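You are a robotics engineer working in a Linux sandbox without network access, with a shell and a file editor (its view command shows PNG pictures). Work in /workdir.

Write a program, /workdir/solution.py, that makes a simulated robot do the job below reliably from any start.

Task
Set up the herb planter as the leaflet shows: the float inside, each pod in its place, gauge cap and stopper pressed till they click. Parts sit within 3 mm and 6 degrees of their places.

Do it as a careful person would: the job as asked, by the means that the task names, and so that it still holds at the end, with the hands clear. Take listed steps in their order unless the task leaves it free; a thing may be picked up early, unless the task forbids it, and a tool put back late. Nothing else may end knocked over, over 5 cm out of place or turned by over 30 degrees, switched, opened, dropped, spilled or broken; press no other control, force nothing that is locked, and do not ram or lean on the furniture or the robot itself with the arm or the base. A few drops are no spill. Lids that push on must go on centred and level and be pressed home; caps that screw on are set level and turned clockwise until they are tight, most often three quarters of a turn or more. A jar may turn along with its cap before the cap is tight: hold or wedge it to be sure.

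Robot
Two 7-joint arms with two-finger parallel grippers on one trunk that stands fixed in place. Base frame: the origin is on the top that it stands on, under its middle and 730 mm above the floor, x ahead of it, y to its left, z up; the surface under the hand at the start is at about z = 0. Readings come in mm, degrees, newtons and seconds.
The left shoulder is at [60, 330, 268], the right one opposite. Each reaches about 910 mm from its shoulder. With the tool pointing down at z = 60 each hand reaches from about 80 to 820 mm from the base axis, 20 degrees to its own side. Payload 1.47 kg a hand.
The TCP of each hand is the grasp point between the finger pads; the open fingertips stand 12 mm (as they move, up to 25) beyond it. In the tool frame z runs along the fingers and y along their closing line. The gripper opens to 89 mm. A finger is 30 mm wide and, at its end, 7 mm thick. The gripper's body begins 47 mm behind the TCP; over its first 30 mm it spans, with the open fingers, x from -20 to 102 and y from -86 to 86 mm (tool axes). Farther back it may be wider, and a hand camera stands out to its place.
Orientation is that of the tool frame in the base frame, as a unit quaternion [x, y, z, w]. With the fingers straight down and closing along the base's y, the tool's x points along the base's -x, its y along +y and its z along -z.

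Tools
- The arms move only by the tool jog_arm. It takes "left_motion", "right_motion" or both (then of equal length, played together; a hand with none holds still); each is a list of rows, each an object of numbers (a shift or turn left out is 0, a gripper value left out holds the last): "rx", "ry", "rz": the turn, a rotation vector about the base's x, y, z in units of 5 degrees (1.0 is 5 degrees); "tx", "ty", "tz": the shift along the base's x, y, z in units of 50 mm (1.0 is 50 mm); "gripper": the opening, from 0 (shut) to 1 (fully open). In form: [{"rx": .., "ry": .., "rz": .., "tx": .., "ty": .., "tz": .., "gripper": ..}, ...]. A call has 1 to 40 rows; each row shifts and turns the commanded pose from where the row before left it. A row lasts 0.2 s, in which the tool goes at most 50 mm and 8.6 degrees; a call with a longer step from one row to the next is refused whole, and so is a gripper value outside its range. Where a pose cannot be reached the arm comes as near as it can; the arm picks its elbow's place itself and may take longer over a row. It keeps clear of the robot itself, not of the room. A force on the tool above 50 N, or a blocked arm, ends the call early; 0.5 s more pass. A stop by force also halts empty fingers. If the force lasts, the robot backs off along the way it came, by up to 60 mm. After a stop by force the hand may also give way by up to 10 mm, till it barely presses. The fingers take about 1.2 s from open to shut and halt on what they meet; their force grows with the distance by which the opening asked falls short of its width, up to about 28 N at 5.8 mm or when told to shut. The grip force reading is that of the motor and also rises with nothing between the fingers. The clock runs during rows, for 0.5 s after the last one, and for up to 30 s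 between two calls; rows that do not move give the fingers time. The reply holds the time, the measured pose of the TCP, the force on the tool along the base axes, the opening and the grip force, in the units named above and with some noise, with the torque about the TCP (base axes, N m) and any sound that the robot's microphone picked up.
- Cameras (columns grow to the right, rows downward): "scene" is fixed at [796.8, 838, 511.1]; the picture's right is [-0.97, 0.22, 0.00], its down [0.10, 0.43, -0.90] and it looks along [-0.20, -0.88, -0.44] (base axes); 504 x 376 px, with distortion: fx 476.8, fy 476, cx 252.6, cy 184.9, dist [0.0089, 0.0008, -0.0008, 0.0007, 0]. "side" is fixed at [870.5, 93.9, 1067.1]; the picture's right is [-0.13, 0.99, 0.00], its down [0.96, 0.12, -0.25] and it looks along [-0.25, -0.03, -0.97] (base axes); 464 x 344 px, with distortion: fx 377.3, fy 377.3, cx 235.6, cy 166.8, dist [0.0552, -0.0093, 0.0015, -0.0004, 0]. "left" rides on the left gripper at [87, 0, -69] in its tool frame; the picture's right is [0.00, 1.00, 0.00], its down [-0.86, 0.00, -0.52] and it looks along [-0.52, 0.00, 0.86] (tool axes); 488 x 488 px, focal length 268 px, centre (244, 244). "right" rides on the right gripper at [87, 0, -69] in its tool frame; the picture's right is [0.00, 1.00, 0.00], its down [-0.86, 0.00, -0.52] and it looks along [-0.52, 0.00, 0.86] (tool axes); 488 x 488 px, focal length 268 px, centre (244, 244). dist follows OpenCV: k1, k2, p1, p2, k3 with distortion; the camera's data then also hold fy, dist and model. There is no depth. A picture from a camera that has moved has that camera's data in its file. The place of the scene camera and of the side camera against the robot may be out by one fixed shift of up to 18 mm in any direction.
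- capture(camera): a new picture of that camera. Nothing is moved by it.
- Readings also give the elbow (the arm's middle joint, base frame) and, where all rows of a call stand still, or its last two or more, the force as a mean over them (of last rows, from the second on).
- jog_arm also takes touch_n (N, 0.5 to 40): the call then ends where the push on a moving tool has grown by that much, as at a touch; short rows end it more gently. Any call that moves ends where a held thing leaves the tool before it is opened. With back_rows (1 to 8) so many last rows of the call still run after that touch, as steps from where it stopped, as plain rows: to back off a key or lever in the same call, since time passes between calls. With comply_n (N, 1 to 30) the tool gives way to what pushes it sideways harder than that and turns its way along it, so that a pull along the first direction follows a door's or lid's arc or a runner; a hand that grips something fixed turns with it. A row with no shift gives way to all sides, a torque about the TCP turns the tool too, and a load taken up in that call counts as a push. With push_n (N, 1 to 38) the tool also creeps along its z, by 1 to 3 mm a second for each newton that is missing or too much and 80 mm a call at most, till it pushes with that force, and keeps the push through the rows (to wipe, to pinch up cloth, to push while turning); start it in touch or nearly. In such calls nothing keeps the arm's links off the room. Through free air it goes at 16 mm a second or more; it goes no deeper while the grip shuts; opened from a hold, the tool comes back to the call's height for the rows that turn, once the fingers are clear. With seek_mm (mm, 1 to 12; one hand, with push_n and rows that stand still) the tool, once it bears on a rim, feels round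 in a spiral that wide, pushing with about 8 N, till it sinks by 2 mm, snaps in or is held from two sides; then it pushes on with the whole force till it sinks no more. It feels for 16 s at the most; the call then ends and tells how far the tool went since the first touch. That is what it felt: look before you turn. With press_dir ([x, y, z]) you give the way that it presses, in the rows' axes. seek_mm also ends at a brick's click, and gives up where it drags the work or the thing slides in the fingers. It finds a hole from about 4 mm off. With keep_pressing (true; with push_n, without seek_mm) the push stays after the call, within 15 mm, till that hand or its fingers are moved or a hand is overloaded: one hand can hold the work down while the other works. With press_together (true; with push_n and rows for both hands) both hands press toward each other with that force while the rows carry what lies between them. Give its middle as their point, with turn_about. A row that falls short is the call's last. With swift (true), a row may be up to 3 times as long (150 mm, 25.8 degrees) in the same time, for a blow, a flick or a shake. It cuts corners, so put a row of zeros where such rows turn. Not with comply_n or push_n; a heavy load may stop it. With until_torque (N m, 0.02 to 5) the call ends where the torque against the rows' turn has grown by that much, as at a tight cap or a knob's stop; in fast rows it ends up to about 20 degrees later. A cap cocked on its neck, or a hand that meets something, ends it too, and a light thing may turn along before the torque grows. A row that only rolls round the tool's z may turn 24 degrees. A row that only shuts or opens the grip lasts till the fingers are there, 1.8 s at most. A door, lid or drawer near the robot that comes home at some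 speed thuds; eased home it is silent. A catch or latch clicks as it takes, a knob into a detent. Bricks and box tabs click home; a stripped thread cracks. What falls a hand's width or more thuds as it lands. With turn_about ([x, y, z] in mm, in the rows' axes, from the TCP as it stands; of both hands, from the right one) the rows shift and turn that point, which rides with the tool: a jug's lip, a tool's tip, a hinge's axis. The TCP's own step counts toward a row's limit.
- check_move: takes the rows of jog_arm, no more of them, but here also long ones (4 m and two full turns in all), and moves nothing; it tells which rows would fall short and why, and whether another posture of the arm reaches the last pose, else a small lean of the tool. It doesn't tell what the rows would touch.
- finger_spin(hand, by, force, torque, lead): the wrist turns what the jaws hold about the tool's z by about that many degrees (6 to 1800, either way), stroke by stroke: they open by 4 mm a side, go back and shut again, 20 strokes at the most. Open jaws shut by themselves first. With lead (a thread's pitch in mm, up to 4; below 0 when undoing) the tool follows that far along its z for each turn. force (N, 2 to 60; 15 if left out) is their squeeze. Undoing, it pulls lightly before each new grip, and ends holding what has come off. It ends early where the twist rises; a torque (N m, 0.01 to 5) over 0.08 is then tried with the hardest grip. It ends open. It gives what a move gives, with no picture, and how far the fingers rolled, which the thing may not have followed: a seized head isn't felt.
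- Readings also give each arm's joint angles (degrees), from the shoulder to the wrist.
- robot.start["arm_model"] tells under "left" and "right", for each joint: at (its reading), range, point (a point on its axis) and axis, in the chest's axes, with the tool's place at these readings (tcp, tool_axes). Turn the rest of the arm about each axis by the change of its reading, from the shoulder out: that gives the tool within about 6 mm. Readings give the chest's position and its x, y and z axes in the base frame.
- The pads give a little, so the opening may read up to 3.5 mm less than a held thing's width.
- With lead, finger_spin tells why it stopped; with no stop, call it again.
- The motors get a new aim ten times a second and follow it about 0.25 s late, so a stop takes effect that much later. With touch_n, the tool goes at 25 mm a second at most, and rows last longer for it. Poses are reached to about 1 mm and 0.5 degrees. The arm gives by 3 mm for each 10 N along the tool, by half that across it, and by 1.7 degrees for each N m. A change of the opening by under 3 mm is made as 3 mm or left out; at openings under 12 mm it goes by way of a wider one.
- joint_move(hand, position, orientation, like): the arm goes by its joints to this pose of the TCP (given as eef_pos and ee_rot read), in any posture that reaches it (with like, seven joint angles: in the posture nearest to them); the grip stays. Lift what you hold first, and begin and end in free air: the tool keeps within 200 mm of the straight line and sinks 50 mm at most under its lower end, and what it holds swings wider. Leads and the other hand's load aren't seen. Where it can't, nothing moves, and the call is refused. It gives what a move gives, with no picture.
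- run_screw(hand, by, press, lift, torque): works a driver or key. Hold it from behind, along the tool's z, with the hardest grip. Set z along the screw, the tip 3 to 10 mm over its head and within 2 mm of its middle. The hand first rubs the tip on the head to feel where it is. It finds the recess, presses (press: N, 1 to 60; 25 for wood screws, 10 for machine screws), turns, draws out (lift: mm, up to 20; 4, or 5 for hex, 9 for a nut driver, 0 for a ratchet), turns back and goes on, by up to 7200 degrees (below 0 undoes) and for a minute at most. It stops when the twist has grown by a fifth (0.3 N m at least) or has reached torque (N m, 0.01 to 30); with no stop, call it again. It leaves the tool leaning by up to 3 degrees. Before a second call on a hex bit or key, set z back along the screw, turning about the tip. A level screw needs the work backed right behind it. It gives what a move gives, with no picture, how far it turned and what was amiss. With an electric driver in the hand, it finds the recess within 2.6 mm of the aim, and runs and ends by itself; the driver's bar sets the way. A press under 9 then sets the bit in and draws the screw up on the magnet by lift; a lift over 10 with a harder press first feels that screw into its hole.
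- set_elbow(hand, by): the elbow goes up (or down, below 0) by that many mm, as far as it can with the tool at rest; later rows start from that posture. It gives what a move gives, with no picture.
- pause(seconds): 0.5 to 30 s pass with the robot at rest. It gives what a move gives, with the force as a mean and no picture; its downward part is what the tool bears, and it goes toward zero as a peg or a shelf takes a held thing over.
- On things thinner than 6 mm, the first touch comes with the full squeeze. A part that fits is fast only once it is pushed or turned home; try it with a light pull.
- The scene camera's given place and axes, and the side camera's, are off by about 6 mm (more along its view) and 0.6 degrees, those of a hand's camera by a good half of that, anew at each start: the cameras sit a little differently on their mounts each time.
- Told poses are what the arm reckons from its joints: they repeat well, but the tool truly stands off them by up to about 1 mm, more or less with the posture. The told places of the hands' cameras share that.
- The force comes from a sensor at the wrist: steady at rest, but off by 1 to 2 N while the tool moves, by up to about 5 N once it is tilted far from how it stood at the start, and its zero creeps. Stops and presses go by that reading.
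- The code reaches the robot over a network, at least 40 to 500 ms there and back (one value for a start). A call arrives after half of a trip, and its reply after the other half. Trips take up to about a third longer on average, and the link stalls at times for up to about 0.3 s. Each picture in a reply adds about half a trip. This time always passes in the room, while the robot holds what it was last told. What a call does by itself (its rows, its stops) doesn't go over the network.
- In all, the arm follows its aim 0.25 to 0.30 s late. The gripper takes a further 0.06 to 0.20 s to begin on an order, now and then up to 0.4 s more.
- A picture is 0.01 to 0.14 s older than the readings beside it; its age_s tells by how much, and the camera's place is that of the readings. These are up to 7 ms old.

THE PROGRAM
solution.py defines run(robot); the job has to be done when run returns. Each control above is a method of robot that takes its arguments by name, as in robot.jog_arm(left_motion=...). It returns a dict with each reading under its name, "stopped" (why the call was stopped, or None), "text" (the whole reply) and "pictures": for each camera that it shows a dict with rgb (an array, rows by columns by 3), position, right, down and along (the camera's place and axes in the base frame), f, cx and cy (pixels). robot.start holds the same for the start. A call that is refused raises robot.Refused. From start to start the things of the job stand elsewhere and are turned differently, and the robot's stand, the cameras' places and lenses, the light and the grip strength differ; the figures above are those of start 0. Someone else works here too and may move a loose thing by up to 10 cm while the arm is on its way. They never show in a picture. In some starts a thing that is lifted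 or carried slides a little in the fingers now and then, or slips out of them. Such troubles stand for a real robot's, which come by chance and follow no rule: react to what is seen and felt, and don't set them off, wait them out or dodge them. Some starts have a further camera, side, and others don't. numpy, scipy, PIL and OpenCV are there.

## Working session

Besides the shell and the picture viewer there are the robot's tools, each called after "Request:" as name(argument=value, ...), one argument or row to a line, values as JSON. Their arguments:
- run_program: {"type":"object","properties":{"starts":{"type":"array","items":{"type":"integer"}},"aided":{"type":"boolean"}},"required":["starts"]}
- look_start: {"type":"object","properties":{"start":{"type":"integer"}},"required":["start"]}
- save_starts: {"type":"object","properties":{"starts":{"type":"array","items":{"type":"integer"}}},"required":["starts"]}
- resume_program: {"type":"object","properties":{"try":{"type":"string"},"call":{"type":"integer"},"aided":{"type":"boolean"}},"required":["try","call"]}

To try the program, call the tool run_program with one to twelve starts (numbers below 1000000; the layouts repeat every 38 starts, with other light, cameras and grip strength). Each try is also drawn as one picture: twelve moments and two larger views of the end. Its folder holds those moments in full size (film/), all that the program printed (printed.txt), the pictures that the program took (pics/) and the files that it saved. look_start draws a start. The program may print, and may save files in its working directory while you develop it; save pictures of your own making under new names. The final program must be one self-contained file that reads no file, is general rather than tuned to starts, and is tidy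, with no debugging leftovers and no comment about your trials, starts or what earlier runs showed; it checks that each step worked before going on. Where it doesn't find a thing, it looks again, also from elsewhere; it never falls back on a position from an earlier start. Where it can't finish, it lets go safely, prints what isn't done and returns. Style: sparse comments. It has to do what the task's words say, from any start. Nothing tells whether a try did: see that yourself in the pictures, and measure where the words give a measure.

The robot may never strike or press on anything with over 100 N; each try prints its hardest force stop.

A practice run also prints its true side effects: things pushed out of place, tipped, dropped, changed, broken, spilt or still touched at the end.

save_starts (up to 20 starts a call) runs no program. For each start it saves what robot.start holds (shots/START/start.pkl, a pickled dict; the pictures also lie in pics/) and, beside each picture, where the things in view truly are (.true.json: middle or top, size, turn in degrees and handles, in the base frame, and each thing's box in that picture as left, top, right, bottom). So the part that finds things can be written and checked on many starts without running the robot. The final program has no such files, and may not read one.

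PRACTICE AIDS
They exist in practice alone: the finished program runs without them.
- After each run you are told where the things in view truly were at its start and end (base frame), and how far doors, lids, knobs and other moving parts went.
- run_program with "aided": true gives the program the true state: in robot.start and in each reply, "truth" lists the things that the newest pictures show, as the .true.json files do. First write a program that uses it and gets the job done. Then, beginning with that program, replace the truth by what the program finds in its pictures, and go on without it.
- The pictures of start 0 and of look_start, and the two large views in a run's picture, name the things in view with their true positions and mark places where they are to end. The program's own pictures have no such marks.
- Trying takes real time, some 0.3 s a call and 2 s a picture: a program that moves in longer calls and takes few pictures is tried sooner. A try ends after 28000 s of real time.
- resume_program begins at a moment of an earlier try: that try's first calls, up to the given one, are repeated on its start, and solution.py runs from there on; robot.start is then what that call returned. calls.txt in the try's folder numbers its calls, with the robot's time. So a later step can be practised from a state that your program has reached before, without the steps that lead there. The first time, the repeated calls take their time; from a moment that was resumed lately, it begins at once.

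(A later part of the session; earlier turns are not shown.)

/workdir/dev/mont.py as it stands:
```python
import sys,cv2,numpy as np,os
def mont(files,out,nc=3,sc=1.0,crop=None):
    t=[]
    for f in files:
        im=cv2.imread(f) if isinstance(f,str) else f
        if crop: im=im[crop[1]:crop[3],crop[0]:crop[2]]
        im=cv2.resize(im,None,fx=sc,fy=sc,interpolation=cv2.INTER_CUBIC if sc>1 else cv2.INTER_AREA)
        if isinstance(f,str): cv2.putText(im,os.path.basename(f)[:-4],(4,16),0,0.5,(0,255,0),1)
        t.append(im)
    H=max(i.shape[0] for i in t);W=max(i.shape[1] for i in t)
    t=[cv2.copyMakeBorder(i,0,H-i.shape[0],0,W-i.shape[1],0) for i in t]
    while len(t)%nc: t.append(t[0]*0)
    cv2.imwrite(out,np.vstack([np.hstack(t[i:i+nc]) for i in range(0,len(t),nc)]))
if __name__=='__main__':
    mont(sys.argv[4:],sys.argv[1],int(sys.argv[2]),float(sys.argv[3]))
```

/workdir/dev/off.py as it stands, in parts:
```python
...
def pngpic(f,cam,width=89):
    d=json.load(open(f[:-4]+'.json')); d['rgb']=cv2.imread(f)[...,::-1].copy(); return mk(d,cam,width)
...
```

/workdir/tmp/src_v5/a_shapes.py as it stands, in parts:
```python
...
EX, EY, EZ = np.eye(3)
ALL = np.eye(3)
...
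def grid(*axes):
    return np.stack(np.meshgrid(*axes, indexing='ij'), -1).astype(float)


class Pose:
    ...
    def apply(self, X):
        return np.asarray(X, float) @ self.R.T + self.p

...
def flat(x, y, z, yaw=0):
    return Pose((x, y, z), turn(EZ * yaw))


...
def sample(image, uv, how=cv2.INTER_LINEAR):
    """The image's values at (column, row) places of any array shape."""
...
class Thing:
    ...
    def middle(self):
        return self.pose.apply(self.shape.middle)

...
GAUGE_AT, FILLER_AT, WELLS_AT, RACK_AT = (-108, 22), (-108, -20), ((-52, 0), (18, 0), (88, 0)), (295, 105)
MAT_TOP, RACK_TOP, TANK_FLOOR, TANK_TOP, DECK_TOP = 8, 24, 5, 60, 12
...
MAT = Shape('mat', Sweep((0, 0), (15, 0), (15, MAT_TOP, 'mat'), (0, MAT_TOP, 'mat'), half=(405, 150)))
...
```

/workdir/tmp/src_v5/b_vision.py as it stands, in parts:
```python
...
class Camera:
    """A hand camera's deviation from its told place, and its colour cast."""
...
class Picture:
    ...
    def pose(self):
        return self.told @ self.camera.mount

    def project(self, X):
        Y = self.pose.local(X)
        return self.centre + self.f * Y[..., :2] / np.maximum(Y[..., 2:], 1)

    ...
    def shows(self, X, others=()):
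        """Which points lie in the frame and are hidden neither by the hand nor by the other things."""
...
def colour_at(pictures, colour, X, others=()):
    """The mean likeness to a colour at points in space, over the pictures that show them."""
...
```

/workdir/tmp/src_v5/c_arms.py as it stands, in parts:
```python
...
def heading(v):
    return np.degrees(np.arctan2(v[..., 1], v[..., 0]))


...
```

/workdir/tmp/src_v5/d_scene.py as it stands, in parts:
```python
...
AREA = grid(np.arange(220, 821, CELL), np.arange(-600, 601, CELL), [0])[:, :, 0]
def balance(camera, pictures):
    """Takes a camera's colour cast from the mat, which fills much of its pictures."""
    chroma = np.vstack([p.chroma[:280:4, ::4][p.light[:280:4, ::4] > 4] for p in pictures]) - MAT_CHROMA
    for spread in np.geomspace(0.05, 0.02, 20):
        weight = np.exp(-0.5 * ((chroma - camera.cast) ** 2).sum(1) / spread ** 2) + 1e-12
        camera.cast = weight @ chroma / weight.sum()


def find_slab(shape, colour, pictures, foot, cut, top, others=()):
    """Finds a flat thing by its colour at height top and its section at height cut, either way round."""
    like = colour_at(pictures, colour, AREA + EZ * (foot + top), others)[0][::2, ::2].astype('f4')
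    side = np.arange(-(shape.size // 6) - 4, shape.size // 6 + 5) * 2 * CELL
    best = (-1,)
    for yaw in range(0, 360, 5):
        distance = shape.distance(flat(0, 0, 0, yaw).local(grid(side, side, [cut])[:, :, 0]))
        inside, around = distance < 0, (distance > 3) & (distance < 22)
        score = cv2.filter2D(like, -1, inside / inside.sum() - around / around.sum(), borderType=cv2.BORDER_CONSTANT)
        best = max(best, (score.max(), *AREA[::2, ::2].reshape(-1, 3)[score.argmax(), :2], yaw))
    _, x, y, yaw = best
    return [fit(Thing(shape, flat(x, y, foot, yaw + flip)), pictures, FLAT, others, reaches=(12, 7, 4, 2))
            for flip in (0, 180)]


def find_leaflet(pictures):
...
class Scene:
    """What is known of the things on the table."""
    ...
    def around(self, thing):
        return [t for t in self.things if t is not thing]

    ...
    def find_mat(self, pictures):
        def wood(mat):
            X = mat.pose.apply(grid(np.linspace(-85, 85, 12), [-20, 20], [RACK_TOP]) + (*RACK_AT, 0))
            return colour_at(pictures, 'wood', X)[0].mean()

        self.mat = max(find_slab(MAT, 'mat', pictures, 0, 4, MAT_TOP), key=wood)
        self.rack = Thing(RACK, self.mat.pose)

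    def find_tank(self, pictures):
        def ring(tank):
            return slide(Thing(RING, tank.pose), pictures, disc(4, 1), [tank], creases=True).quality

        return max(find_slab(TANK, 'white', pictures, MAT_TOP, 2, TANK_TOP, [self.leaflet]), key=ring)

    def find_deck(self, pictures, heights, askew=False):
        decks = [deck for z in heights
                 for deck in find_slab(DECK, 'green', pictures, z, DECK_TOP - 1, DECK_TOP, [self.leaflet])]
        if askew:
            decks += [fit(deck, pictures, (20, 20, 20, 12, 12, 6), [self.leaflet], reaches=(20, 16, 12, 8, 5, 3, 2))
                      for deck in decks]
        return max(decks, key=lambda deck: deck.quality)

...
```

Request:
run_program(
  starts=[308,310,313,314,315,316],
)

```text
start 308: the program ran to its end; ended at 1236 s after 596 calls; force stops 0; side effects: none; picture: runs/024_start308/film.png
truly, at the start (base frame, mm): level float middle [720.0, 6.0, 48.0], turned -101.0 degrees; green planter deck middle [645.0, -240.0, 18.0], turned 90.0 degrees; black net pot middle [473.0, -392.0, 36.0], turned 130.0 degrees; purple basil pod middle [480.0, 320.0, 47.0], turned 90.0 degrees; clear dome middle [631.0, 16.0, 34.0], turned 95.0 degrees; black net pot middle [529.0, -258.0, 36.0], turned 31.0 degrees; yellow mint pod middle [344.0, 341.0, 39.0], turned -163.0 degrees; clear dome middle [585.0, 301.0, 34.0], turned 74.0 degrees; black net pot middle [495.0, -179.0, 36.0], turned 90.0 degrees; orange thyme pod middle [641.0, 234.0, 47.0], turned -110.0 degrees; clear dome middle [680.0, 407.0, 34.0], turned 0.0 degrees; gauge cap middle [712.0, 168.0, 21.0], turned -114.0 degrees; blue filler stopper middle [719.0, 88.0, 19.0], turned -11.0 degrees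; herb planter leaflet middle [269.0, -25.0, 133.0], turned 86.0 degrees; white planter tank middle [495.0, 25.0, 38.0], turned 90.0 degrees; brown potting mat middle [585.0, 25.0, 12.0], turned 90.0 degrees
truly, at the end (base frame, mm): level float middle [474.0, -83.0, 53.0], turned 170.0 degrees; green planter deck middle [495.0, 25.0, 70.0], turned 90.0 degrees; black net pot middle [496.0, -27.0, 58.0], turned -160.0 degrees; purple basil pod middle [495.0, -28.0, 73.0], turned 80.0 degrees; clear dome middle [496.0, 42.0, 101.0], turned 85.0 degrees; black net pot middle [496.0, 43.0, 58.0], turned 41.0 degrees; yellow mint pod middle [495.0, 42.0, 73.0], turned -173.0 degrees; clear dome middle [496.0, -27.0, 101.0], turned 64.0 degrees; black net pot middle [496.0, 113.0, 58.0], turned 100.0 degrees; orange thyme pod middle [496.0, 112.0, 73.0], turned -103.0 degrees; clear dome middle [496.0, 113.0, 101.0], turned -70.0 degrees; gauge cap middle [473.0, -83.0, 89.0], turned 101.0 degrees; blue filler stopper middle [515.0, -83.0, 77.0], turned -21.0 degrees; platter middle [390.0, -295.0, -127.0], turned 90.0 degrees
Trying again: the left arm stopped: stopped in row 5 (left hand): the held thing left the tool; the commanded pose is now the measured one
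The planter is set up.

start 310: the program ran to its end; ended at 916 s after 570 calls; force stops 0; side effects: none; picture: runs/024_start310/film.png
truly, at the start (base frame, mm): level float middle [723.0, 200.0, 48.0], turned -166.0 degrees; green planter deck middle [645.0, -290.0, 18.0], turned 90.0 degrees; black net pot middle [534.0, -405.0, 36.0], turned -61.0 degrees; purple basil pod middle [664.0, 92.0, 47.0], turned -129.0 degrees; clear dome middle [639.0, 262.0, 34.0], turned -75.0 degrees; black net pot middle [476.0, -321.0, 36.0], turned 5.0 degrees; yellow mint pod middle [434.0, 182.0, 47.0], turned 117.0 degrees; clear dome middle [537.0, 263.0, 34.0], turned 160.0 degrees; black net pot middle [467.0, -225.0, 36.0], turned 154.0 degrees; orange thyme pod middle [590.0, -36.0, 47.0], turned -16.0 degrees; clear dome middle [610.0, 386.0, 34.0], turned 34.0 degrees; gauge cap middle [726.0, 48.0, 21.0], turned 100.0 degrees; blue filler stopper middle [740.0, -226.0, 19.0], turned 38.0 degrees; herb planter leaflet middle [216.0, -65.0, 133.0], turned 86.0 degrees; white planter tank middle [495.0, -25.0, 38.0], turned 90.0 degrees; brown potting mat middle [585.0, -25.0, 12.0], turned 90.0 degrees
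truly, at the end (base frame, mm): level float middle [473.0, -133.0, 53.0], turned 124.0 degrees; green planter deck middle [496.0, -25.0, 70.0], turned 90.0 degrees; black net pot middle [496.0, -78.0, 58.0], turned 10.0 degrees; purple basil pod middle [496.0, -78.0, 73.0], turned -139.0 degrees; clear dome middle [495.0, -7.0, 101.0], turned -85.0 degrees; black net pot middle [495.0, 63.0, 58.0], turned 14.0 degrees; yellow mint pod middle [495.0, -7.0, 73.0], turned 106.0 degrees; clear dome middle [495.0, -78.0, 101.0], turned 90.0 degrees; black net pot middle [496.0, -7.0, 58.0], turned 163.0 degrees; orange thyme pod middle [494.0, 64.0, 73.0], turned -6.0 degrees; clear dome middle [495.0, 63.0, 101.0], turned 23.0 degrees; gauge cap middle [474.0, -133.0, 89.0], turned 54.0 degrees; blue filler stopper middle [516.0, -133.0, 77.0], turned 28.0 degrees
The planter is set up.

start 313: the program ran to its end; ended at 976 s after 605 calls; force stops 0; side effects: none; picture: runs/024_start313/film.png
truly, at the start (base frame, mm): level float middle [659.0, -105.0, 48.0], turned 86.0 degrees; green planter deck middle [670.0, -323.0, 18.0], turned 102.0 degrees; black net pot middle [495.0, -405.0, 36.0], turned 90.0 degrees; purple basil pod middle [601.0, 303.0, 47.0], turned -28.0 degrees; clear dome middle [621.0, 135.0, 34.0], turned -13.0 degrees; black net pot middle [469.0, -333.0, 36.0], turned -83.0 degrees; yellow mint pod middle [391.0, 241.0, 39.0], turned 87.0 degrees; clear dome middle [624.0, 6.0, 34.0], turned 146.0 degrees; black net pot middle [518.0, -233.0, 36.0], turned 43.0 degrees; orange thyme pod middle [549.0, 176.0, 47.0], turned 176.0 degrees; clear dome middle [736.0, 325.0, 34.0], turned 167.0 degrees; gauge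 cap middle [738.0, -120.0, 21.0], turned -74.0 degrees; blue filler stopper middle [682.0, 211.0, 19.0], turned 4.0 degrees; white planter tank middle [495.0, -25.0, 38.0], turned 90.0 degrees; herb planter leaflet middle [262.0, -42.0, 133.0], turned 80.0 degrees; brown potting mat middle [585.0, -25.0, 12.0], turned 90.0 degrees
truly, at the end (base frame, mm): level float middle [474.0, -133.0, 53.0], turned 56.0 degrees; green planter deck middle [496.0, -25.0, 70.0], turned 90.0 degrees; black net pot middle [497.0, -7.0, 58.0], turned 80.0 degrees; purple basil pod middle [495.0, -78.0, 73.0], turned -45.0 degrees; clear dome middle [496.0, -77.0, 101.0], turned -44.0 degrees; black net pot middle [497.0, 63.0, 58.0], turned -74.0 degrees; yellow mint pod middle [496.0, -7.0, 73.0], turned 77.0 degrees; clear dome middle [497.0, -7.0, 101.0], turned 156.0 degrees; black net pot middle [495.0, -77.0, 58.0], turned 53.0 degrees; orange thyme pod middle [496.0, 63.0, 73.0], turned 165.0 degrees; clear dome middle [497.0, 63.0, 101.0], turned 136.0 degrees; gauge cap middle [474.0, -133.0, 89.0], turned 83.0 degrees; blue filler stopper middle [516.0, -133.0, 77.0], turned -7.0 degrees; pizza roll middle [436.0, -387.0, -117.0], turned -90.0 degrees; pizza roll middle [344.0, -387.0, -117.0], turned 50.0 degrees; platter middle [390.0, -345.0, -127.0], turned 90.0 degrees
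Trying again: the mat, leaflet, tank and deck were not all found
The planter is set up.

start 314: the program ran to its end; ended at 1052 s after 568 calls; force stops 0; side effects: none; picture: runs/024_start314/film.png
truly, at the start (base frame, mm): level float middle [734.0, 81.0, 48.0], turned -72.0 degrees; green planter deck middle [659.0, -269.0, 18.0], turned 108.0 degrees; black net pot middle [524.0, -399.0, 36.0], turned 1.0 degrees; purple basil pod middle [739.0, 178.0, 47.0], turned -119.0 degrees; clear dome middle [597.0, 29.0, 34.0], turned 160.0 degrees; black net pot middle [495.0, -317.0, 36.0], turned 90.0 degrees; yellow mint pod middle [323.0, 324.0, 39.0], turned -9.0 degrees; clear dome middle [588.0, 264.0, 34.0], turned 72.0 degrees; black net pot middle [504.0, -202.0, 36.0], turned 175.0 degrees; orange thyme pod middle [551.0, 181.0, 47.0], turned -29.0 degrees; clear dome middle [610.0, 362.0, 34.0], turned 171.0 degrees; gauge cap middle [725.0, -13.0, 21.0], turned 65.0 degrees; blue filler stopper middle [707.0, -81.0, 19.0], turned -86.0 degrees; herb planter leaflet middle [253.0, -56.0, 133.0], turned 85.0 degrees; white planter tank middle [495.0, -25.0, 38.0], turned 90.0 degrees; brown potting mat middle [585.0, -25.0, 12.0], turned 90.0 degrees
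truly, at the end (base frame, mm): level float middle [473.0, -133.0, 53.0], turned -143.0 degrees; green planter deck middle [496.0, -25.0, 70.0], turned 90.0 degrees; black net pot middle [496.0, -77.0, 58.0], turned 71.0 degrees; purple basil pod middle [495.0, -77.0, 73.0], turned -169.0 degrees; clear dome middle [496.0, -77.0, 101.0], turned -150.0 degrees; black net pot middle [497.0, -7.0, 58.0], turned 100.0 degrees; yellow mint pod middle [496.0, -8.0, 73.0], turned -20.0 degrees; clear dome middle [496.0, -7.0, 101.0], turned 62.0 degrees; black net pot middle [496.0, 64.0, 58.0], turned 165.0 degrees; orange thyme pod middle [496.0, 63.0, 73.0], turned -38.0 degrees; clear dome middle [496.0, 63.0, 101.0], turned 161.0 degrees; gauge cap middle [474.0, -133.0, 89.0], turned -102.0 degrees; blue filler stopper middle [516.0, -133.0, 77.0], turned -96.0 degrees
The planter is set up.

start 315: the program ran to its end; ended at 1183 s after 742 calls; force stops 0; side effects: none; picture: runs/024_start315/film.png
truly, at the start (base frame, mm): level float middle [688.0, -299.0, 48.0], turned 87.0 degrees; green planter deck middle [595.0, -340.0, 18.0], turned 90.0 degrees; black net pot middle [482.0, -444.0, 36.0], turned -83.0 degrees; purple basil pod middle [391.0, 226.0, 47.0], turned 144.0 degrees; clear dome middle [545.0, -107.0, 34.0], turned 121.0 degrees; black net pot middle [454.0, -340.0, 36.0], turned 93.0 degrees; yellow mint pod middle [312.0, 158.0, 16.0], turned -62.0 degrees; clear dome middle [557.0, -7.0, 34.0], turned -11.0 degrees; black net pot middle [483.0, -262.0, 36.0], turned 31.0 degrees; orange thyme pod middle [539.0, 70.0, 47.0], turned 5.0 degrees; clear dome middle [660.0, 290.0, 34.0], turned 166.0 degrees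; gauge cap middle [611.0, 66.0, 21.0], turned -141.0 degrees; blue filler stopper middle [652.0, -56.0, 19.0], turned -177.0 degrees; herb planter leaflet middle [229.0, -158.0, 133.0], turned 91.0 degrees; white planter tank middle [445.0, -75.0, 38.0], turned 90.0 degrees; brown potting mat middle [535.0, -75.0, 12.0], turned 90.0 degrees
truly, at the end (base frame, mm): level float middle [424.0, -184.0, 53.0], turned 37.0 degrees; green planter deck middle [445.0, -75.0, 70.0], turned 90.0 degrees; black net pot middle [446.0, -57.0, 58.0], turned -33.0 degrees; purple basil pod middle [446.0, -127.0, 73.0], turned 135.0 degrees; clear dome middle [446.0, -57.0, 101.0], turned 171.0 degrees; black net pot middle [446.0, -127.0, 58.0], turned 124.0 degrees; yellow mint pod middle [446.0, -57.0, 73.0], turned 38.0 degrees; clear dome middle [447.0, -127.0, 101.0], turned 40.0 degrees; black net pot middle [446.0, 14.0, 58.0], turned 20.0 degrees; orange thyme pod middle [446.0, 13.0, 73.0], turned -6.0 degrees; clear dome middle [446.0, 14.0, 101.0], turned 157.0 degrees; gauge cap middle [423.0, -183.0, 89.0], turned -152.0 degrees; blue filler stopper middle [465.0, -183.0, 77.0], turned 173.0 degrees; herb planter leaflet middle [229.0, -158.0, 133.0], turned 91.0 degrees; pizza roll middle [386.0, -437.0, -117.0], turned -90.0 degrees; pizza roll middle [294.0, -437.0, -117.0], turned 50.0 degrees
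Trying again: the mat, leaflet, tank and deck were not all found
Trying again: the mat, leaflet, tank and deck were not all found
Trying again: the gauge cap has moved
The planter is set up.

start 316: the program ran to its end; ended at 1013 s after 551 calls; force stops 0; side effects: none; picture: runs/024_start316/film.png
truly, at the start (base frame, mm): level float middle [724.0, -171.0, 48.0], turned -155.0 degrees; green planter deck middle [645.0, -290.0, 18.0], turned 90.0 degrees; black net pot middle [528.0, -439.0, 36.0], turned 124.0 degrees; purple basil pod middle [739.0, 216.0, 47.0], turned -60.0 degrees; clear dome middle [612.0, 152.0, 34.0], turned -87.0 degrees; black net pot middle [495.0, -317.0, 36.0], turned 90.0 degrees; yellow mint pod middle [292.0, 321.0, 39.0], turned -130.0 degrees; clear dome middle [600.0, 65.0, 34.0], turned -133.0 degrees; black net pot middle [628.0, -56.0, 36.0], turned -29.0 degrees; orange thyme pod middle [623.0, 255.0, 47.0], turned 165.0 degrees; clear dome middle [644.0, 338.0, 34.0], turned -80.0 degrees; gauge cap middle [691.0, 69.0, 21.0], turned -92.0 degrees; blue filler stopper middle [550.0, 271.0, 19.0], turned 61.0 degrees; herb planter leaflet middle [228.0, -44.0, 133.0], turned 92.0 degrees; white planter tank middle [495.0, -25.0, 38.0], turned 90.0 degrees; brown potting mat middle [585.0, -25.0, 12.0], turned 90.0 degrees
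truly, at the end (base frame, mm): level float middle [474.0, -133.0, 53.0], turned -151.0 degrees; green planter deck middle [495.0, -25.0, 70.0], turned 90.0 degrees; black net pot middle [495.0, -7.0, 58.0], turned 134.0 degrees; purple basil pod middle [494.0, -78.0, 73.0], turned -120.0 degrees; clear dome middle [495.0, 62.0, 101.0], turned -97.0 degrees; black net pot middle [495.0, 62.0, 58.0], turned 100.0 degrees; yellow mint pod middle [495.0, -7.0, 73.0], turned -140.0 degrees; clear dome middle [495.0, -8.0, 101.0], turned 177.0 degrees; black net pot middle [495.0, -77.0, 58.0], turned -19.0 degrees; orange thyme pod middle [494.0, 62.0, 73.0], turned 152.0 degrees; clear dome middle [494.0, -78.0, 101.0], turned -114.0 degrees; gauge cap middle [473.0, -133.0, 89.0], turned 105.0 degrees; blue filler stopper middle [515.0, -133.0, 77.0], turned 50.0 degrees
The planter is set up.
```

```bash
cd /workdir && ls runs/024_start315 runs/024_start315/pics | head -40; cat > tmp/b1.py <<'E'
exec(open('dev/off.py').read())
def surveyset(run,j):
    F=sorted((f for f in glob.glob(f'/workdir/runs/{run}/pics/*.png') if not os.path.basename(f).startswith('000')),key=lambda f:int(os.path.basename(f).split('_')[0]))[12*j:12*j+12]
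    cams={'left':Camera(),'right':Camera()}
    P=[]
    for f in F:
        h='left' if 'left' in f else 'right'; p=pngpic(f,cams[h]); p.hand=h; P.append(p)
    for h,c in cams.items(): balance(c,[p for p in P if p.hand==h])
    return P,cams
if __name__=='__main__':
  for a in sys.argv[1:]:
    run,j=a.split(':'); P,cams=surveyset(run,int(j))
    sc=Scene(); sc.find_mat(P); sc.leaflet=find_leaflet(P); deck=sc.find_deck(P,[MAT_TOP]); sc.tank=sc.find_tank(P)
    print(a,[(t.shape.name,t.middle.round(),round(heading(t.pose.R[:,0])),round(t.quality,2)) for t in (sc.mat,sc.leaflet,sc.tank,deck)],[c.cast for c in cams.values()])
E
python tmp/b1.py 024_start313:0 024_start313:1 024_start315:0 024_start315:1 024_start315:2 024_start308:0 024_start310:0 024_start314:0 024_start316:0 | sed 's/np.float64//g; s/array//g'
```

```text
runs/024_start315:
calls.txt
film
film.png
pics
printed.txt
solution.py

runs/024_start315/pics:
000_left.json
000_left.png
000_right.json
000_right.png
000_scene.json
000_scene.png
000_side.json
000_side.png
009_left.json
009_left.png
011_left.json
011_left.png
014_left.json
014_left.png
016_left.json
016_left.png
018_left.json
018_left.png
021_left.json
021_left.png
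024_right.json
024_right.png
027_right.json
027_right.png
029_right.json
029_right.png
031_right.json
031_right.png
034_right.json
034_right.png
036_right.json
024_start313:0 [('mat', ([656.,  16.,   4.]), 90, (0.04)), ('leaflet', ([287., -47., 132.]), 80, (0.71)), ('tank', ([497., -24.,  38.]), 90, (0.61)), ('deck', ([ 670., -322.,   18.]), 103, (0.8))] [([ 0.05, -0.09]), ([ 0.04, -0.08])]
024_start313:1 [('mat', ([586., -23.,   4.]), 90, (0.38)), ('leaflet', ([287., -47., 132.]), 80, (0.73)), ('tank', ([496., -23.,  38.]), 90, (0.66)), ('deck', ([ 670., -323.,   18.]), 103, (0.81))] [([ 0.05, -0.09]), ([ 0.04, -0.08])]
024_start315:0 [('mat', ([583., -70.,   4.]), -90, (0.09)), ('leaflet', ([ 256., -155.,  132.]), 92, (0.65)), ('tank', ([448., -70.,  38.]), 91, (0.41)), ('deck', ([ 598., -336.,   18.]), 90, (0.47))] [([ 0.05, -0.09]), ([-0.01, -0.05])]
024_start315:1 [('mat', ([560., -73.,   4.]), 86, (0.09)), ('leaflet', ([ 257., -158.,  132.]), 92, (0.62)), ('tank', ([447., -72.,  38.]), 91, (0.42)), ('deck', ([ 597., -335.,   18.]), 90, (0.47))] [([ 0.05, -0.09]), ([-0.01, -0.05])]
024_start315:2 [('mat', ([534., -70.,   4.]), 91, (0.28)), ('leaflet', ([ 256., -154.,  132.]), 92, (0.62)), ('tank', ([447., -71.,  38.]), 90, (0.41)), ('deck', ([ 597., -337.,   18.]), 90, (0.52))] [([ 0.05, -0.09]), ([-0.01, -0.05])]
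024_start308:0 [('mat', ([583.,  24.,   4.]), 90, (0.52)), ('leaflet', ([291., -28., 132.]), 86, (0.66)), ('tank', ([494.,  23.,  38.]), 90, (0.61)), ('deck', ([ 644., -242.,   18.]), 90, (0.84))] [([ 0.04, -0.06]), ([ 0.06, -0.07])]
024_start310:0 [('mat', ([585., -25.,   4.]), 91, (0.29)), ('leaflet', ([242., -68., 132.]), 86, (0.74)), ('tank', ([496., -25.,  38.]), 90, (0.45)), ('deck', ([ 647., -291.,   18.]), 90, (0.61))] [([-0.01, -0.05]), ([ 0.02, -0.09])]
024_start314:0 [('mat', ([587., -21.,   4.]), 90, (0.38)), ('leaflet', ([279., -58., 132.]), 85, (0.8)), ('tank', ([496., -24.,  38.]), 90, (0.62)), ('deck', ([ 661., -267.,   18.]), 108, (0.74))] [([-0.01,  0.  ]), ([-0.01, -0.02])]
024_start316:0 [('mat', ([585., -24.,   4.]), 90, (0.44)), ('leaflet', ([251., -49., 132.]), 92, (0.67)), ('tank', ([495., -29.,  38.]), 89, (0.52)), ('deck', ([ 644., -294.,   18.]), 90, (0.81))] [([ 0.01, -0.02]), ([ 0.02, -0.03])]
```

View /workdir/runs/024_start315/film.png

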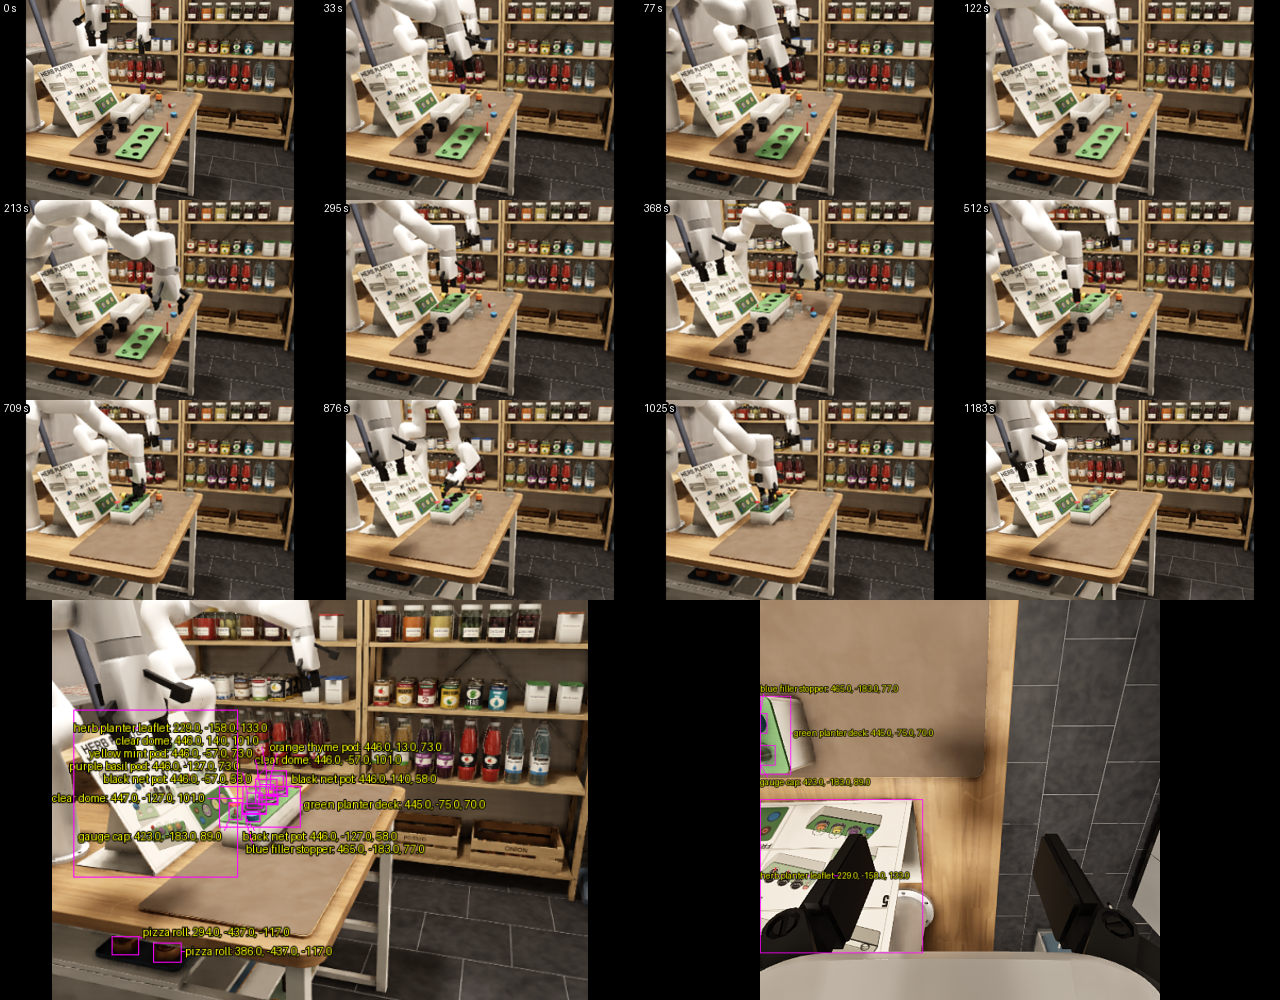

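```bash
cd /workdir && cat > tmp/b2.py <<'E'
exec(open('tmp/b1.py').read().split("if __name__")[0])
I=[]
for a in sys.argv[1:]:
    run,j=a.split(':'); P,cams=surveyset(run,int(j))
    like,cnt=colour_at(P,'mat',AREA+EZ*8)
    tot=np.zeros(AREA.shape); 
    for p in P:
        X=AREA+EZ*8; s=p.shows(X); tot[s]+=sample(p.rgb,p.project(X[s]))
    rgb=(tot/np.maximum(cnt,1)[...,None])[...,::-1].astype('u1')
    I+=[rgb,cv2.cvtColor((like*255).astype('u1'),cv2.COLOR_GRAY2BGR),cv2.cvtColor((colour_at(P,'wood',AREA+EZ*8)[0]*255).astype('u1'),cv2.COLOR_GRAY2BGR)]
mont(I,'tmp/a.png',3)
E
python tmp/b2.py 024_start313:0 024_start315:0 024_start315:1 024_start310:0 024_start308:0
```

```text
(no output)
```

View /workdir/tmp/a.png

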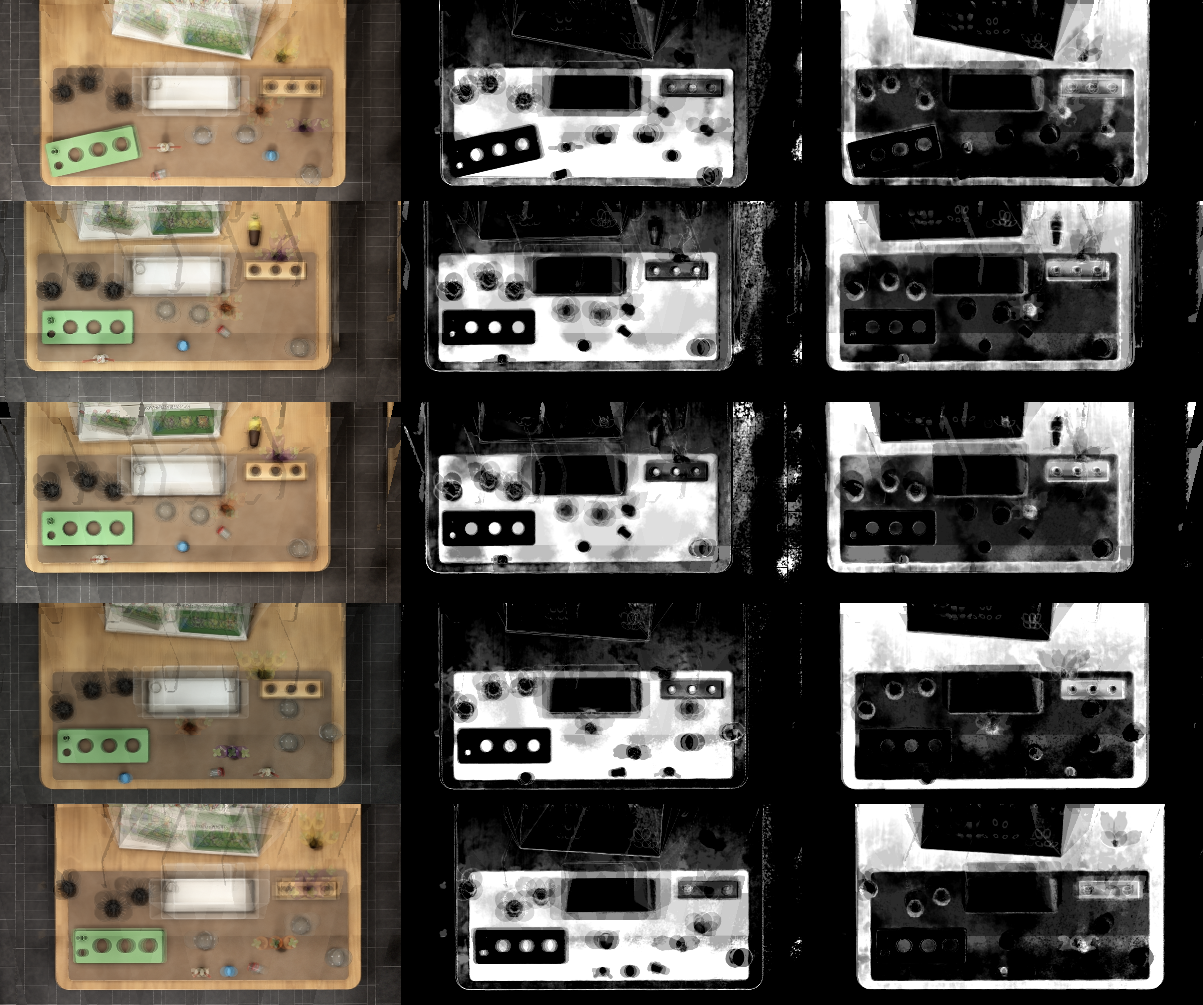

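```bash
cd /workdir && python - <<'E'
s=open('src/d_scene.py').read()
a="""        score = cv2.filter2D(like, -1, inside / inside.sum() - around / around.sum(), borderType=cv2.BORDER_CONSTANT)
"""
b="""        template = inside / inside.sum() - around / max(around.sum(), inside.sum() / 2)
        score = cv2.filter2D(like, -1, template, borderType=cv2.BORDER_CONSTANT)
"""
assert s.count(a)==1
open('src/d_scene.py','w').write(s.replace(a,b))
E
L=$(ls -d runs/01[6-9]_* runs/02[0-4]_* | xargs -n1 basename | sed 's/$/:0/'); N=$(echo $L | wc -w); echo $N
A=$(echo $L | tr ' ' '\n' | awk 'NR%2==0'); B=$(echo $L | tr ' ' '\n' | awk 'NR%2==1')
(python tmp/b1.py $A 024_start315:1 > tmp/o1.txt 2>&1 & python tmp/b1.py $B 024_start315:2 > tmp/o2.txt 2>&1; wait); cat tmp/o1.txt tmp/o2.txt | sed "s/np.float64//g; s/array//g; s/[()',]//g; s/  */ /g" | sort | cut -c1-190
```

```text
31
016_start18:0 [mat [583. -23. 4.] 90 0.33 leaflet [257. -93. 132.] 92 0.58 tank [493. -26. 38.] 90 0.47 deck [ 642. -291. 18.] 90 0.53] [[-0.05 0.05] [0. 0.04]]
018_start114:0 [mat [584. -25. 4.] 90 0.42 leaflet [239. -22. 132.] 105 0.75 tank [495. -25. 38.] 90 0.54 deck [ 641. -291. 18.] 90 0.76] [[ 0.04 -0.06] [ 0.04 -0.09]]
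018_start115:0 [mat [583. -26. 4.] 90 0.39 leaflet [ 287. -137. 132.] 100 0.54 tank [493. -22. 38.] 90 0.41 deck [ 645. -285. 18.] 90 0.62] [[ 0.06 -0.05] [ 0.07 -0.05]]
018_start116:0 [mat [585. -21. 4.] 90 0.32 leaflet [258. -94. 132.] 92 0.6 tank [494. -22. 38.] 90 0.51 deck [ 662. -284. 18.] 104 0.8] [[ 0.03 -0.01] [-0.01 0.03]]
018_start119:0 [mat [589. 75. 4.] 89 0.31 leaflet [254. -18. 132.] 103 0.63 tank [499. 74. 38.] 89 0.32 deck [ 646. -190. 18.] 90 0.7] [[ 0.01 -0.05] [ 0.07 -0.1 ]]
018_start121:0 [mat [585. -26. 4.] 90 0.32 leaflet [ 268. -116. 132.] 89 0.65 tank [496. -24. 38.] 90 0.47 deck [ 647. -329. 18.] -91 0.39] [[-0.02 -0.03] [-0.01 -0.04]]
018_start122:0 [mat [587. -25. 4.] 91 0.25 leaflet [284. -93. 132.] 81 0.44 tank [498. -25. 38.] 92 0.29 deck [ 651. -291. 18.] 90 0.57] [[0.01 0.02] [-0.01 0.02]]
018_start130:0 [mat [584. 75. 4.] 90 0.5 leaflet [249. 8. 132.] 75 0.79 tank [494. 76. 38.] 91 0.64 deck [ 634. -191. 18.] -81 0.75] [[ 0.1 -0.06] [ 0.02 -0.01]]
018_start150:0 [mat [585. -27. 4.] 90 0.39 leaflet [ 301. -112. 132.] 83 0.66 tank [495. -26. 38.] 89 0.5 deck [ 609. -330. 18.] -91 0.85] [[ 0.06 -0.04] [ 0.07 -0.04]]
019_start114:0 [mat [584. -25. 4.] 90 0.4 leaflet [239. -22. 132.] 105 0.77 tank [494. -25. 38.] 89 0.54 deck [ 641. -291. 18.] 90 0.76] [[ 0.04 -0.06] [ 0.04 -0.09]]
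020_start101:0 [mat [581. -75. 4.] 90 0.48 leaflet [ 289. -159. 132.] 89 0.71 tank [491. -75. 38.] 90 0.73 deck [ 668. -346. 18.] 91 0.84] [[-0.06 0.03] [-0.01 -0.01]]
020_start102:0 [mat [587. -22. 4.] 91 0.33 leaflet [250. -85. 132.] 89 0.65 tank [497. -22. 38.] 91 0.47 deck [ 649. -287. 18.] 90 0.84] [[-0.01 -0.03] [-0.03 -0. ]]
020_start103:0 [mat [585. 77. 4.] 90 0.28 leaflet [261. -9. 132.] 78 0.72 tank [493. 78. 38.] 90 0.44 deck [ 645. -187. 18.] 90 0.56] [[ 0.09 -0.13] [ 0.08 -0.12]]
020_start104:0 [mat [588. 76. 4.] 90 0.4 leaflet [255. -30. 132.] 75 0.71 tank [497. 76. 38.] 90 0.49 deck [ 648. -189. 18.] 90 0.67] [[ 0.06 -0.05] [ 0.06 -0.07]]
020_start105:0 [mat [586. -28. 4.] 90 0.41 leaflet [ 259. -103. 132.] 89 0.75 tank [496. -25. 38.] 90 0.67 deck [ 647. -290. 18.] 90 0.87] [[ 0.1 -0.06] [ 0.07 -0.04]]
020_start106:0 [mat [585. 75. 4.] 91 0.37 leaflet [269. -57. 132.] 81 0.76 tank [496. 77. 38.] 90 0.55 deck [ 647. -190. 18.] 90 0.74] [[ 0.05 -0.05] [ 0.02 -0.04]]
021_start107:0 [mat [585. -22. 4.] 90 0.32 leaflet [ 272. -117. 132.] 91 0.61 tank [494. -26. 38.] 90 0.49 deck [ 644. -289. 18.] 90 0.58] [[ 0.04 -0.08] [ 0.05 -0.1 ]]
022_start107:0 [mat [585. -22. 4.] 90 0.31 leaflet [ 272. -117. 132.] 91 0.61 tank [494. -26. 38.] 90 0.49 deck [ 644. -289. 18.] 90 0.58] [[ 0.04 -0.08] [ 0.05 -0.1 ]]
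022_start108:0 [mat [586. -23. 4.] 90 0.43 leaflet [240. -39. 132.] 93 0.53 tank [496. -23. 38.] 90 0.43 deck [ 666. -292. 18.] 101 0.7] [[-0.03 0.01] [-0.05 0.01]]
022_start109:0 [mat [584. -25. 4.] 90 0.36 leaflet [277. -91. 132.] 93 0.61 tank [493. -25. 38.] 90 0.54 deck [ 643. -289. 18.] 90 0.62] [[ 0.03 -0.07] [ 0.04 -0.06]]
022_start110:0 [mat [537. 23. 4.] 89 0.37 leaflet [257. -94. 132.] 88 0.52 tank [447. 23. 38.] 88 0.43 deck [ 613. -224. 18.] 76 0.77] [[-0.02 0.02] [ 0.01 -0. ]]
022_start111:0 [mat [537. 26. 4.] 90 0.33 leaflet [233. -32. 132.] 99 0.45 tank [445. 22. 38.] 90 0.35 deck [ 596. -243. 18.] 90 0.53] [[ 0.02 -0.01] [-0.01 0.04]]
022_start112:0 [mat [585. -25. 4.] 90 0.4 leaflet [ 297. -113. 132.] 83 0.58 tank [494. -26. 38.] 89 0.47 deck [ 607. -331. 18.] -91 0.79] [[ 0.06 -0.08] [ 0.1 -0.09]]
023_start117:0 [mat [537. 29. 4.] 90 0.35 leaflet [252. -11. 132.] 95 0.71 tank [447. 28. 38.] 90 0.56 deck [ 597. -237. 18.] 90 0.76] [[ 0.03 -0.03] [ 0.04 -0.07]]
023_start168:0 [mat [586. 79. 4.] 90 0.31 leaflet [252. 9. 132.] 75 0.78 tank [496. 75. 38.] 90 0.51 deck [ 635. -189. 18.] -81 0.76] [[ 0.09 -0.12] [-0.01 -0.06]]
024_start308:0 [mat [583. 24. 4.] 90 0.52 leaflet [291. -28. 132.] 86 0.66 tank [494. 23. 38.] 90 0.61 deck [ 644. -242. 18.] 90 0.84] [[ 0.04 -0.06] [ 0.06 -0.07]]
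024_start310:0 [mat [585. -25. 4.] 91 0.29 leaflet [242. -68. 132.] 86 0.74 tank [496. -25. 38.] 90 0.45 deck [ 647. -291. 18.] 90 0.61] [[-0.01 -0.05] [ 0.02 -0.09]]
024_start313:0 [mat [587. -23. 4.] 90 0.41 leaflet [287. -47. 132.] 80 0.71 tank [497. -24. 38.] 90 0.61 deck [ 670. -322. 18.] 103 0.8] [[ 0.05 -0.09] [ 0.04 -0.08]]
024_start314:0 [mat [587. -21. 4.] 90 0.38 leaflet [279. -58. 132.] 85 0.8 tank [496. -24. 38.] 90 0.62 deck [ 661. -267. 18.] 108 0.74] [[-0.01 0. ] [-0.01 -0.02]]
024_start315:0 [mat [562. -69. 4.] 90 0.21 leaflet [ 256. -155. 132.] 92 0.65 tank [448. -70. 38.] 91 0.41 deck [ 598. -336. 18.] 90 0.47] [[ 0.05 -0.09] [-0.01 -0.05]]
024_start315:1 [mat [560. -73. 4.] 86 0.09 leaflet [ 257. -158. 132.] 92 0.62 tank [447. -72. 38.] 91 0.42 deck [ 597. -335. 18.] 90 0.47] [[ 0.05 -0.09] [-0.01 -0.05]]
024_start315:2 [mat [534. -70. 4.] 91 0.28 leaflet [ 256. -154. 132.] 92 0.62 tank [447. -71. 38.] 90 0.41 deck [ 597. -337. 18.] 90 0.52] [[ 0.05 -0.09] [-0.01 -0.05]]
024_start316:0 [mat [585. -24. 4.] 90 0.44 leaflet [251. -49. 132.] 92 0.67 tank [495. -29. 38.] 89 0.52 deck [ 644. -294. 18.] 90 0.81] [[ 0.01 -0.02] [ 0.02 -0.03]]
```

```bash
cd /workdir && grep -m3 -n "deck" runs/018_start121/trace.txt; cat > tmp/b3.py <<'E'
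exec(open('tmp/b1.py').read().split("if __name__")[0])
_fit=fit
def fit(t,P,prior,others=(),frame=ALL,reaches=(5,3,2)):
    r=_fit(t,P,prior,others,frame,reaches)
    print('   ',t.shape.name,t.pose.p.round(),round(heading(t.pose.R[:,0])),'->',r.pose.p.round(),round(heading(r.pose.R[:,0]),1),round(r.quality,2))
    if t.shape is MAT:
        for re in ((5,3,2),(7,4,2)):
            q=_fit(t,P,prior,others,frame,re); print('        ',re,q.pose.p.round(),round(heading(q.pose.R[:,0]),1),round(q.quality,2))
    return r
for a in sys.argv[1:]:
    run,j=a.split(':'); P,cams=surveyset(run,int(j)); print(a)
    sc=Scene(); sc.find_mat(P)
    if '121' in run: sc.leaflet=find_leaflet(P); deck=sc.find_deck(P,[MAT_TOP])
E
python tmp/b3.py 024_start315:0 024_start315:1 024_start315:2 024_start313:0 018_start121:0
```

```text
6:       deck@[ 649.4 -326.1   18. ] t0 q0.92 err[ 0.4 -1.1 -0. ] 
31:  81 == step 1 deck t=174 real 349 cpu 69
32:  85 take deck@[ 649.  -326.1   18. ] t0 q0.83 err[ 0.  -1.1 -0. ] right lean 0->0 twist -3->147 gap 20 
024_start315:0
    mat [556. -72.   0.] -90 -> [562. -69.  -0.] -89.7 0.21
         (5, 3, 2) [562. -69.  -0.] -89.7 0.2
         (7, 4, 2) [562. -69.  -0.] -89.7 0.2
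    mat [556. -72.   0.] 90 -> [562. -69.  -0.] 90.3 0.21
         (5, 3, 2) [562. -69.  -0.] 90.3 0.21
         (7, 4, 2) [562. -69.  -0.] 90.3 0.21
024_start315:1
    mat [568. -78.   0.] -95 -> [560. -73.   0.] -93.7 0.08
         (5, 3, 2) [565. -77.   0.] -94.4 0.07
         (7, 4, 2) [563. -75.   0.] -94.2 0.08
    mat [568. -78.   0.] 85 -> [560. -73.   0.] 86.3 0.09
         (5, 3, 2) [565. -77.   0.] 85.5 0.07
         (7, 4, 2) [563. -75.   0.] 85.8 0.08
024_start315:2
    mat [532. -72.   0.] -90 -> [534. -70.  -0.] -89.5 0.29
         (5, 3, 2) [533. -70.  -0.] -89.6 0.3
         (7, 4, 2) [534. -70.  -0.] -89.5 0.29
    mat [532. -72.   0.] 90 -> [534. -70.  -0.] 90.5 0.28
         (5, 3, 2) [533. -70.  -0.] 90.4 0.3
         (7, 4, 2) [534. -70.  -0.] 90.5 0.28
024_start313:0
    mat [598. -24.   0.] -90 -> [587. -23.  -0.] -90.1 0.41
         (5, 3, 2) [588. -23.  -0.] -90.1 0.4
         (7, 4, 2) [587. -23.  -0.] -90.0 0.42
    mat [598. -24.   0.] 90 -> [587. -23.  -0.] 89.9 0.41
         (5, 3, 2) [588. -23.  -0.] 89.9 0.4
         (7, 4, 2) [587. -23.  -0.] 90.0 0.41
018_start121:0
    mat [586. -30.   0.] -90 -> [585. -26.  -0.] -90.1 0.32
         (5, 3, 2) [585. -26.  -0.] -90.1 0.32
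         (7, 4, 2) [585. -26.  -0.] -90.1 0.32
    mat [586. -30.   0.] 90 -> [585. -26.  -0.] 89.9 0.32
         (5, 3, 2) [584. -26.  -0.] 89.9 0.32
         (7, 4, 2) [585. -26.  -0.] 89.9 0.32
    leaflet [ 342. -120.    2.] 90 -> [ 339. -117.    2.] 88.7 0.65
    deck [ 646. -330.    8.] -90 -> [ 647. -329.    8.] -91.5 0.39
    deck [ 646. -330.    8.] 90 -> [ 643. -328.    8.] 89.2 0.15
```

```bash
cd /workdir && cp tmp/src_v5/d_scene.py src/d_scene.py && python - <<'E'
s=open('src/d_scene.py').read()
def rep(a,b):
    global s
    assert s.count(a)==1,a
    s=s.replace(a,b)
rep('''def find_slab(shape, colour, pictures, foot, cut, top, others=()):
    """Finds a flat thing by its colour at height top and its section at height cut, either way round."""
    like = colour_at(pictures, colour, AREA + EZ * (foot + top), others)[0][::2, ::2].astype('f4')
''','''def find_slab(shape, colour, pictures, foot, cut, top, others=(), backdrop=None):
    """Finds a flat thing by its colour at height top and its section at height cut, either way round."""
    X = AREA[::2, ::2] + EZ * (foot + top)
    like = colour_at(pictures, colour, X, others)[0].astype('f4')
    if backdrop:
        like -= colour_at(pictures, backdrop, X, others)[0]
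''')
rep("best = max(best, (score.max(), *AREA[::2, ::2].reshape(-1, 3)[score.argmax(), :2], yaw))","best = max(best, (score.max(), *X.reshape(-1, 3)[score.argmax(), :2], yaw))")
rep("find_slab(MAT, 'mat', pictures, 0, 4, MAT_TOP)","find_slab(MAT, 'mat', pictures, 0, 4, MAT_TOP, backdrop='wood')")
open('src/d_scene.py','w').write(s)
E
cat > tmp/b4.py <<'E'
exec(open('tmp/b1.py').read().split("if __name__")[0])
_fit=fit; L=[]
def fit(t,*a,**k):
    L.append(t.pose.p[:2].round()); return _fit(t,*a,**k)
for a in sys.argv[1:]:
    run,j=a.split(':'); P,cams=surveyset(run,int(j)); L.clear()
    sc=Scene(); sc.find_mat(P); m=sc.mat
    w=[colour_at(P,'wood',(m.pose@flat(0,0,0,f)).apply(grid(np.linspace(-85, 85, 12), [-20, 20], [RACK_TOP]) + (*RACK_AT, 0)))[0].mean().round(2) for f in (0,180)]
    print(a,L[0],m.pose.p[:2].round(),'%.0f q%.2f'%(heading(m.pose.R[:,0]),m.quality),'wood %.2f %.2f'%tuple(w))
E
L=$(ls -d runs/01[6-9]_* runs/02[0-4]_* | xargs -n1 basename | sed 's/$/:0/')
A=$(echo $L | tr ' ' '\n' | awk 'NR%2==0'); B=$(echo $L | tr ' ' '\n' | awk 'NR%2==1')
(python tmp/b4.py $A 024_start315:1 > tmp/o1.txt 2>&1 & python tmp/b4.py $B 024_start315:2 > tmp/o2.txt 2>&1; wait); cat tmp/o1.txt tmp/o2.txt | sort | cut -c1-190
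```

```text
016_start18:0 [580. -24.] [583. -23.] 90 q0.33 wood 0.61 0.00
018_start114:0 [580. -24.] [584. -25.] 90 q0.42 wood 0.66 0.00
018_start115:0 [580. -30.] [583. -26.] 90 q0.39 wood 0.56 0.00
018_start116:0 [580. -24.] [585. -21.] 90 q0.32 wood 0.58 0.01
018_start119:0 [586.  78.] [589.  75.] 89 q0.31 wood 0.67 0.01
018_start121:0 [580. -30.] [585. -26.] 90 q0.32 wood 0.57 0.00
018_start122:0 [586. -30.] [587. -25.] 91 q0.25 wood 0.74 0.00
018_start130:0 [580.  78.] [584.  75.] 90 q0.50 wood 0.68 0.00
018_start150:0 [580. -30.] [585. -27.] 90 q0.38 wood 0.64 0.02
019_start114:0 [580. -24.] [584. -25.] 90 q0.40 wood 0.65 0.00
020_start101:0 [580. -72.] [581. -75.] 90 q0.48 wood 0.74 0.00
020_start102:0 [586. -24.] [587. -22.] 91 q0.33 wood 0.62 0.00
020_start103:0 [580.  78.] [585.  77.] 90 q0.28 wood 0.65 0.01
020_start104:0 [586.  78.] [588.  76.] 90 q0.40 wood 0.60 0.02
020_start105:0 [586. -30.] [586. -28.] 90 q0.41 wood 0.71 0.00
020_start106:0 [580.  78.] [585.  75.] 91 q0.37 wood 0.76 0.00
021_start107:0 [580. -24.] [585. -22.] 90 q0.32 wood 0.57 0.00
022_start107:0 [580. -24.] [585. -22.] 90 q0.31 wood 0.57 0.00
022_start108:0 [586. -24.] [586. -23.] 90 q0.43 wood 0.75 0.01
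022_start109:0 [580. -24.] [584. -25.] 90 q0.36 wood 0.64 0.00
022_start110:0 [538.  24.] [537.  23.] 89 q0.37 wood 0.65 0.04
022_start111:0 [538.  30.] [537.  26.] 90 q0.33 wood 0.74 0.03
022_start112:0 [580. -30.] [585. -25.] 90 q0.39 wood 0.64 0.02
023_start117:0 [538.  24.] [537.  29.] 90 q0.35 wood 0.55 0.05
023_start168:0 [580.  78.] [586.  79.] 90 q0.31 wood 0.71 0.00
024_start308:0 [580.  24.] [583.  24.] 90 q0.52 wood 0.55 0.00
024_start310:0 [580. -24.] [585. -25.] 91 q0.29 wood 0.63 0.00
024_start313:0 [580. -30.] [587. -23.] 90 q0.41 wood 0.48 0.02
024_start314:0 [586. -24.] [587. -21.] 90 q0.38 wood 0.65 0.00
024_start315:0 [532. -72.] [535. -70.] 91 q0.27 wood 0.38 0.07
024_start315:1 [532. -72.] [536. -70.] 91 q0.28 wood 0.49 0.17
024_start315:2 [532. -72.] [534. -70.] 91 q0.28 wood 0.42 0.02
024_start316:0 [580. -24.] [585. -24.] 90 q0.44 wood 0.72 0.00
```

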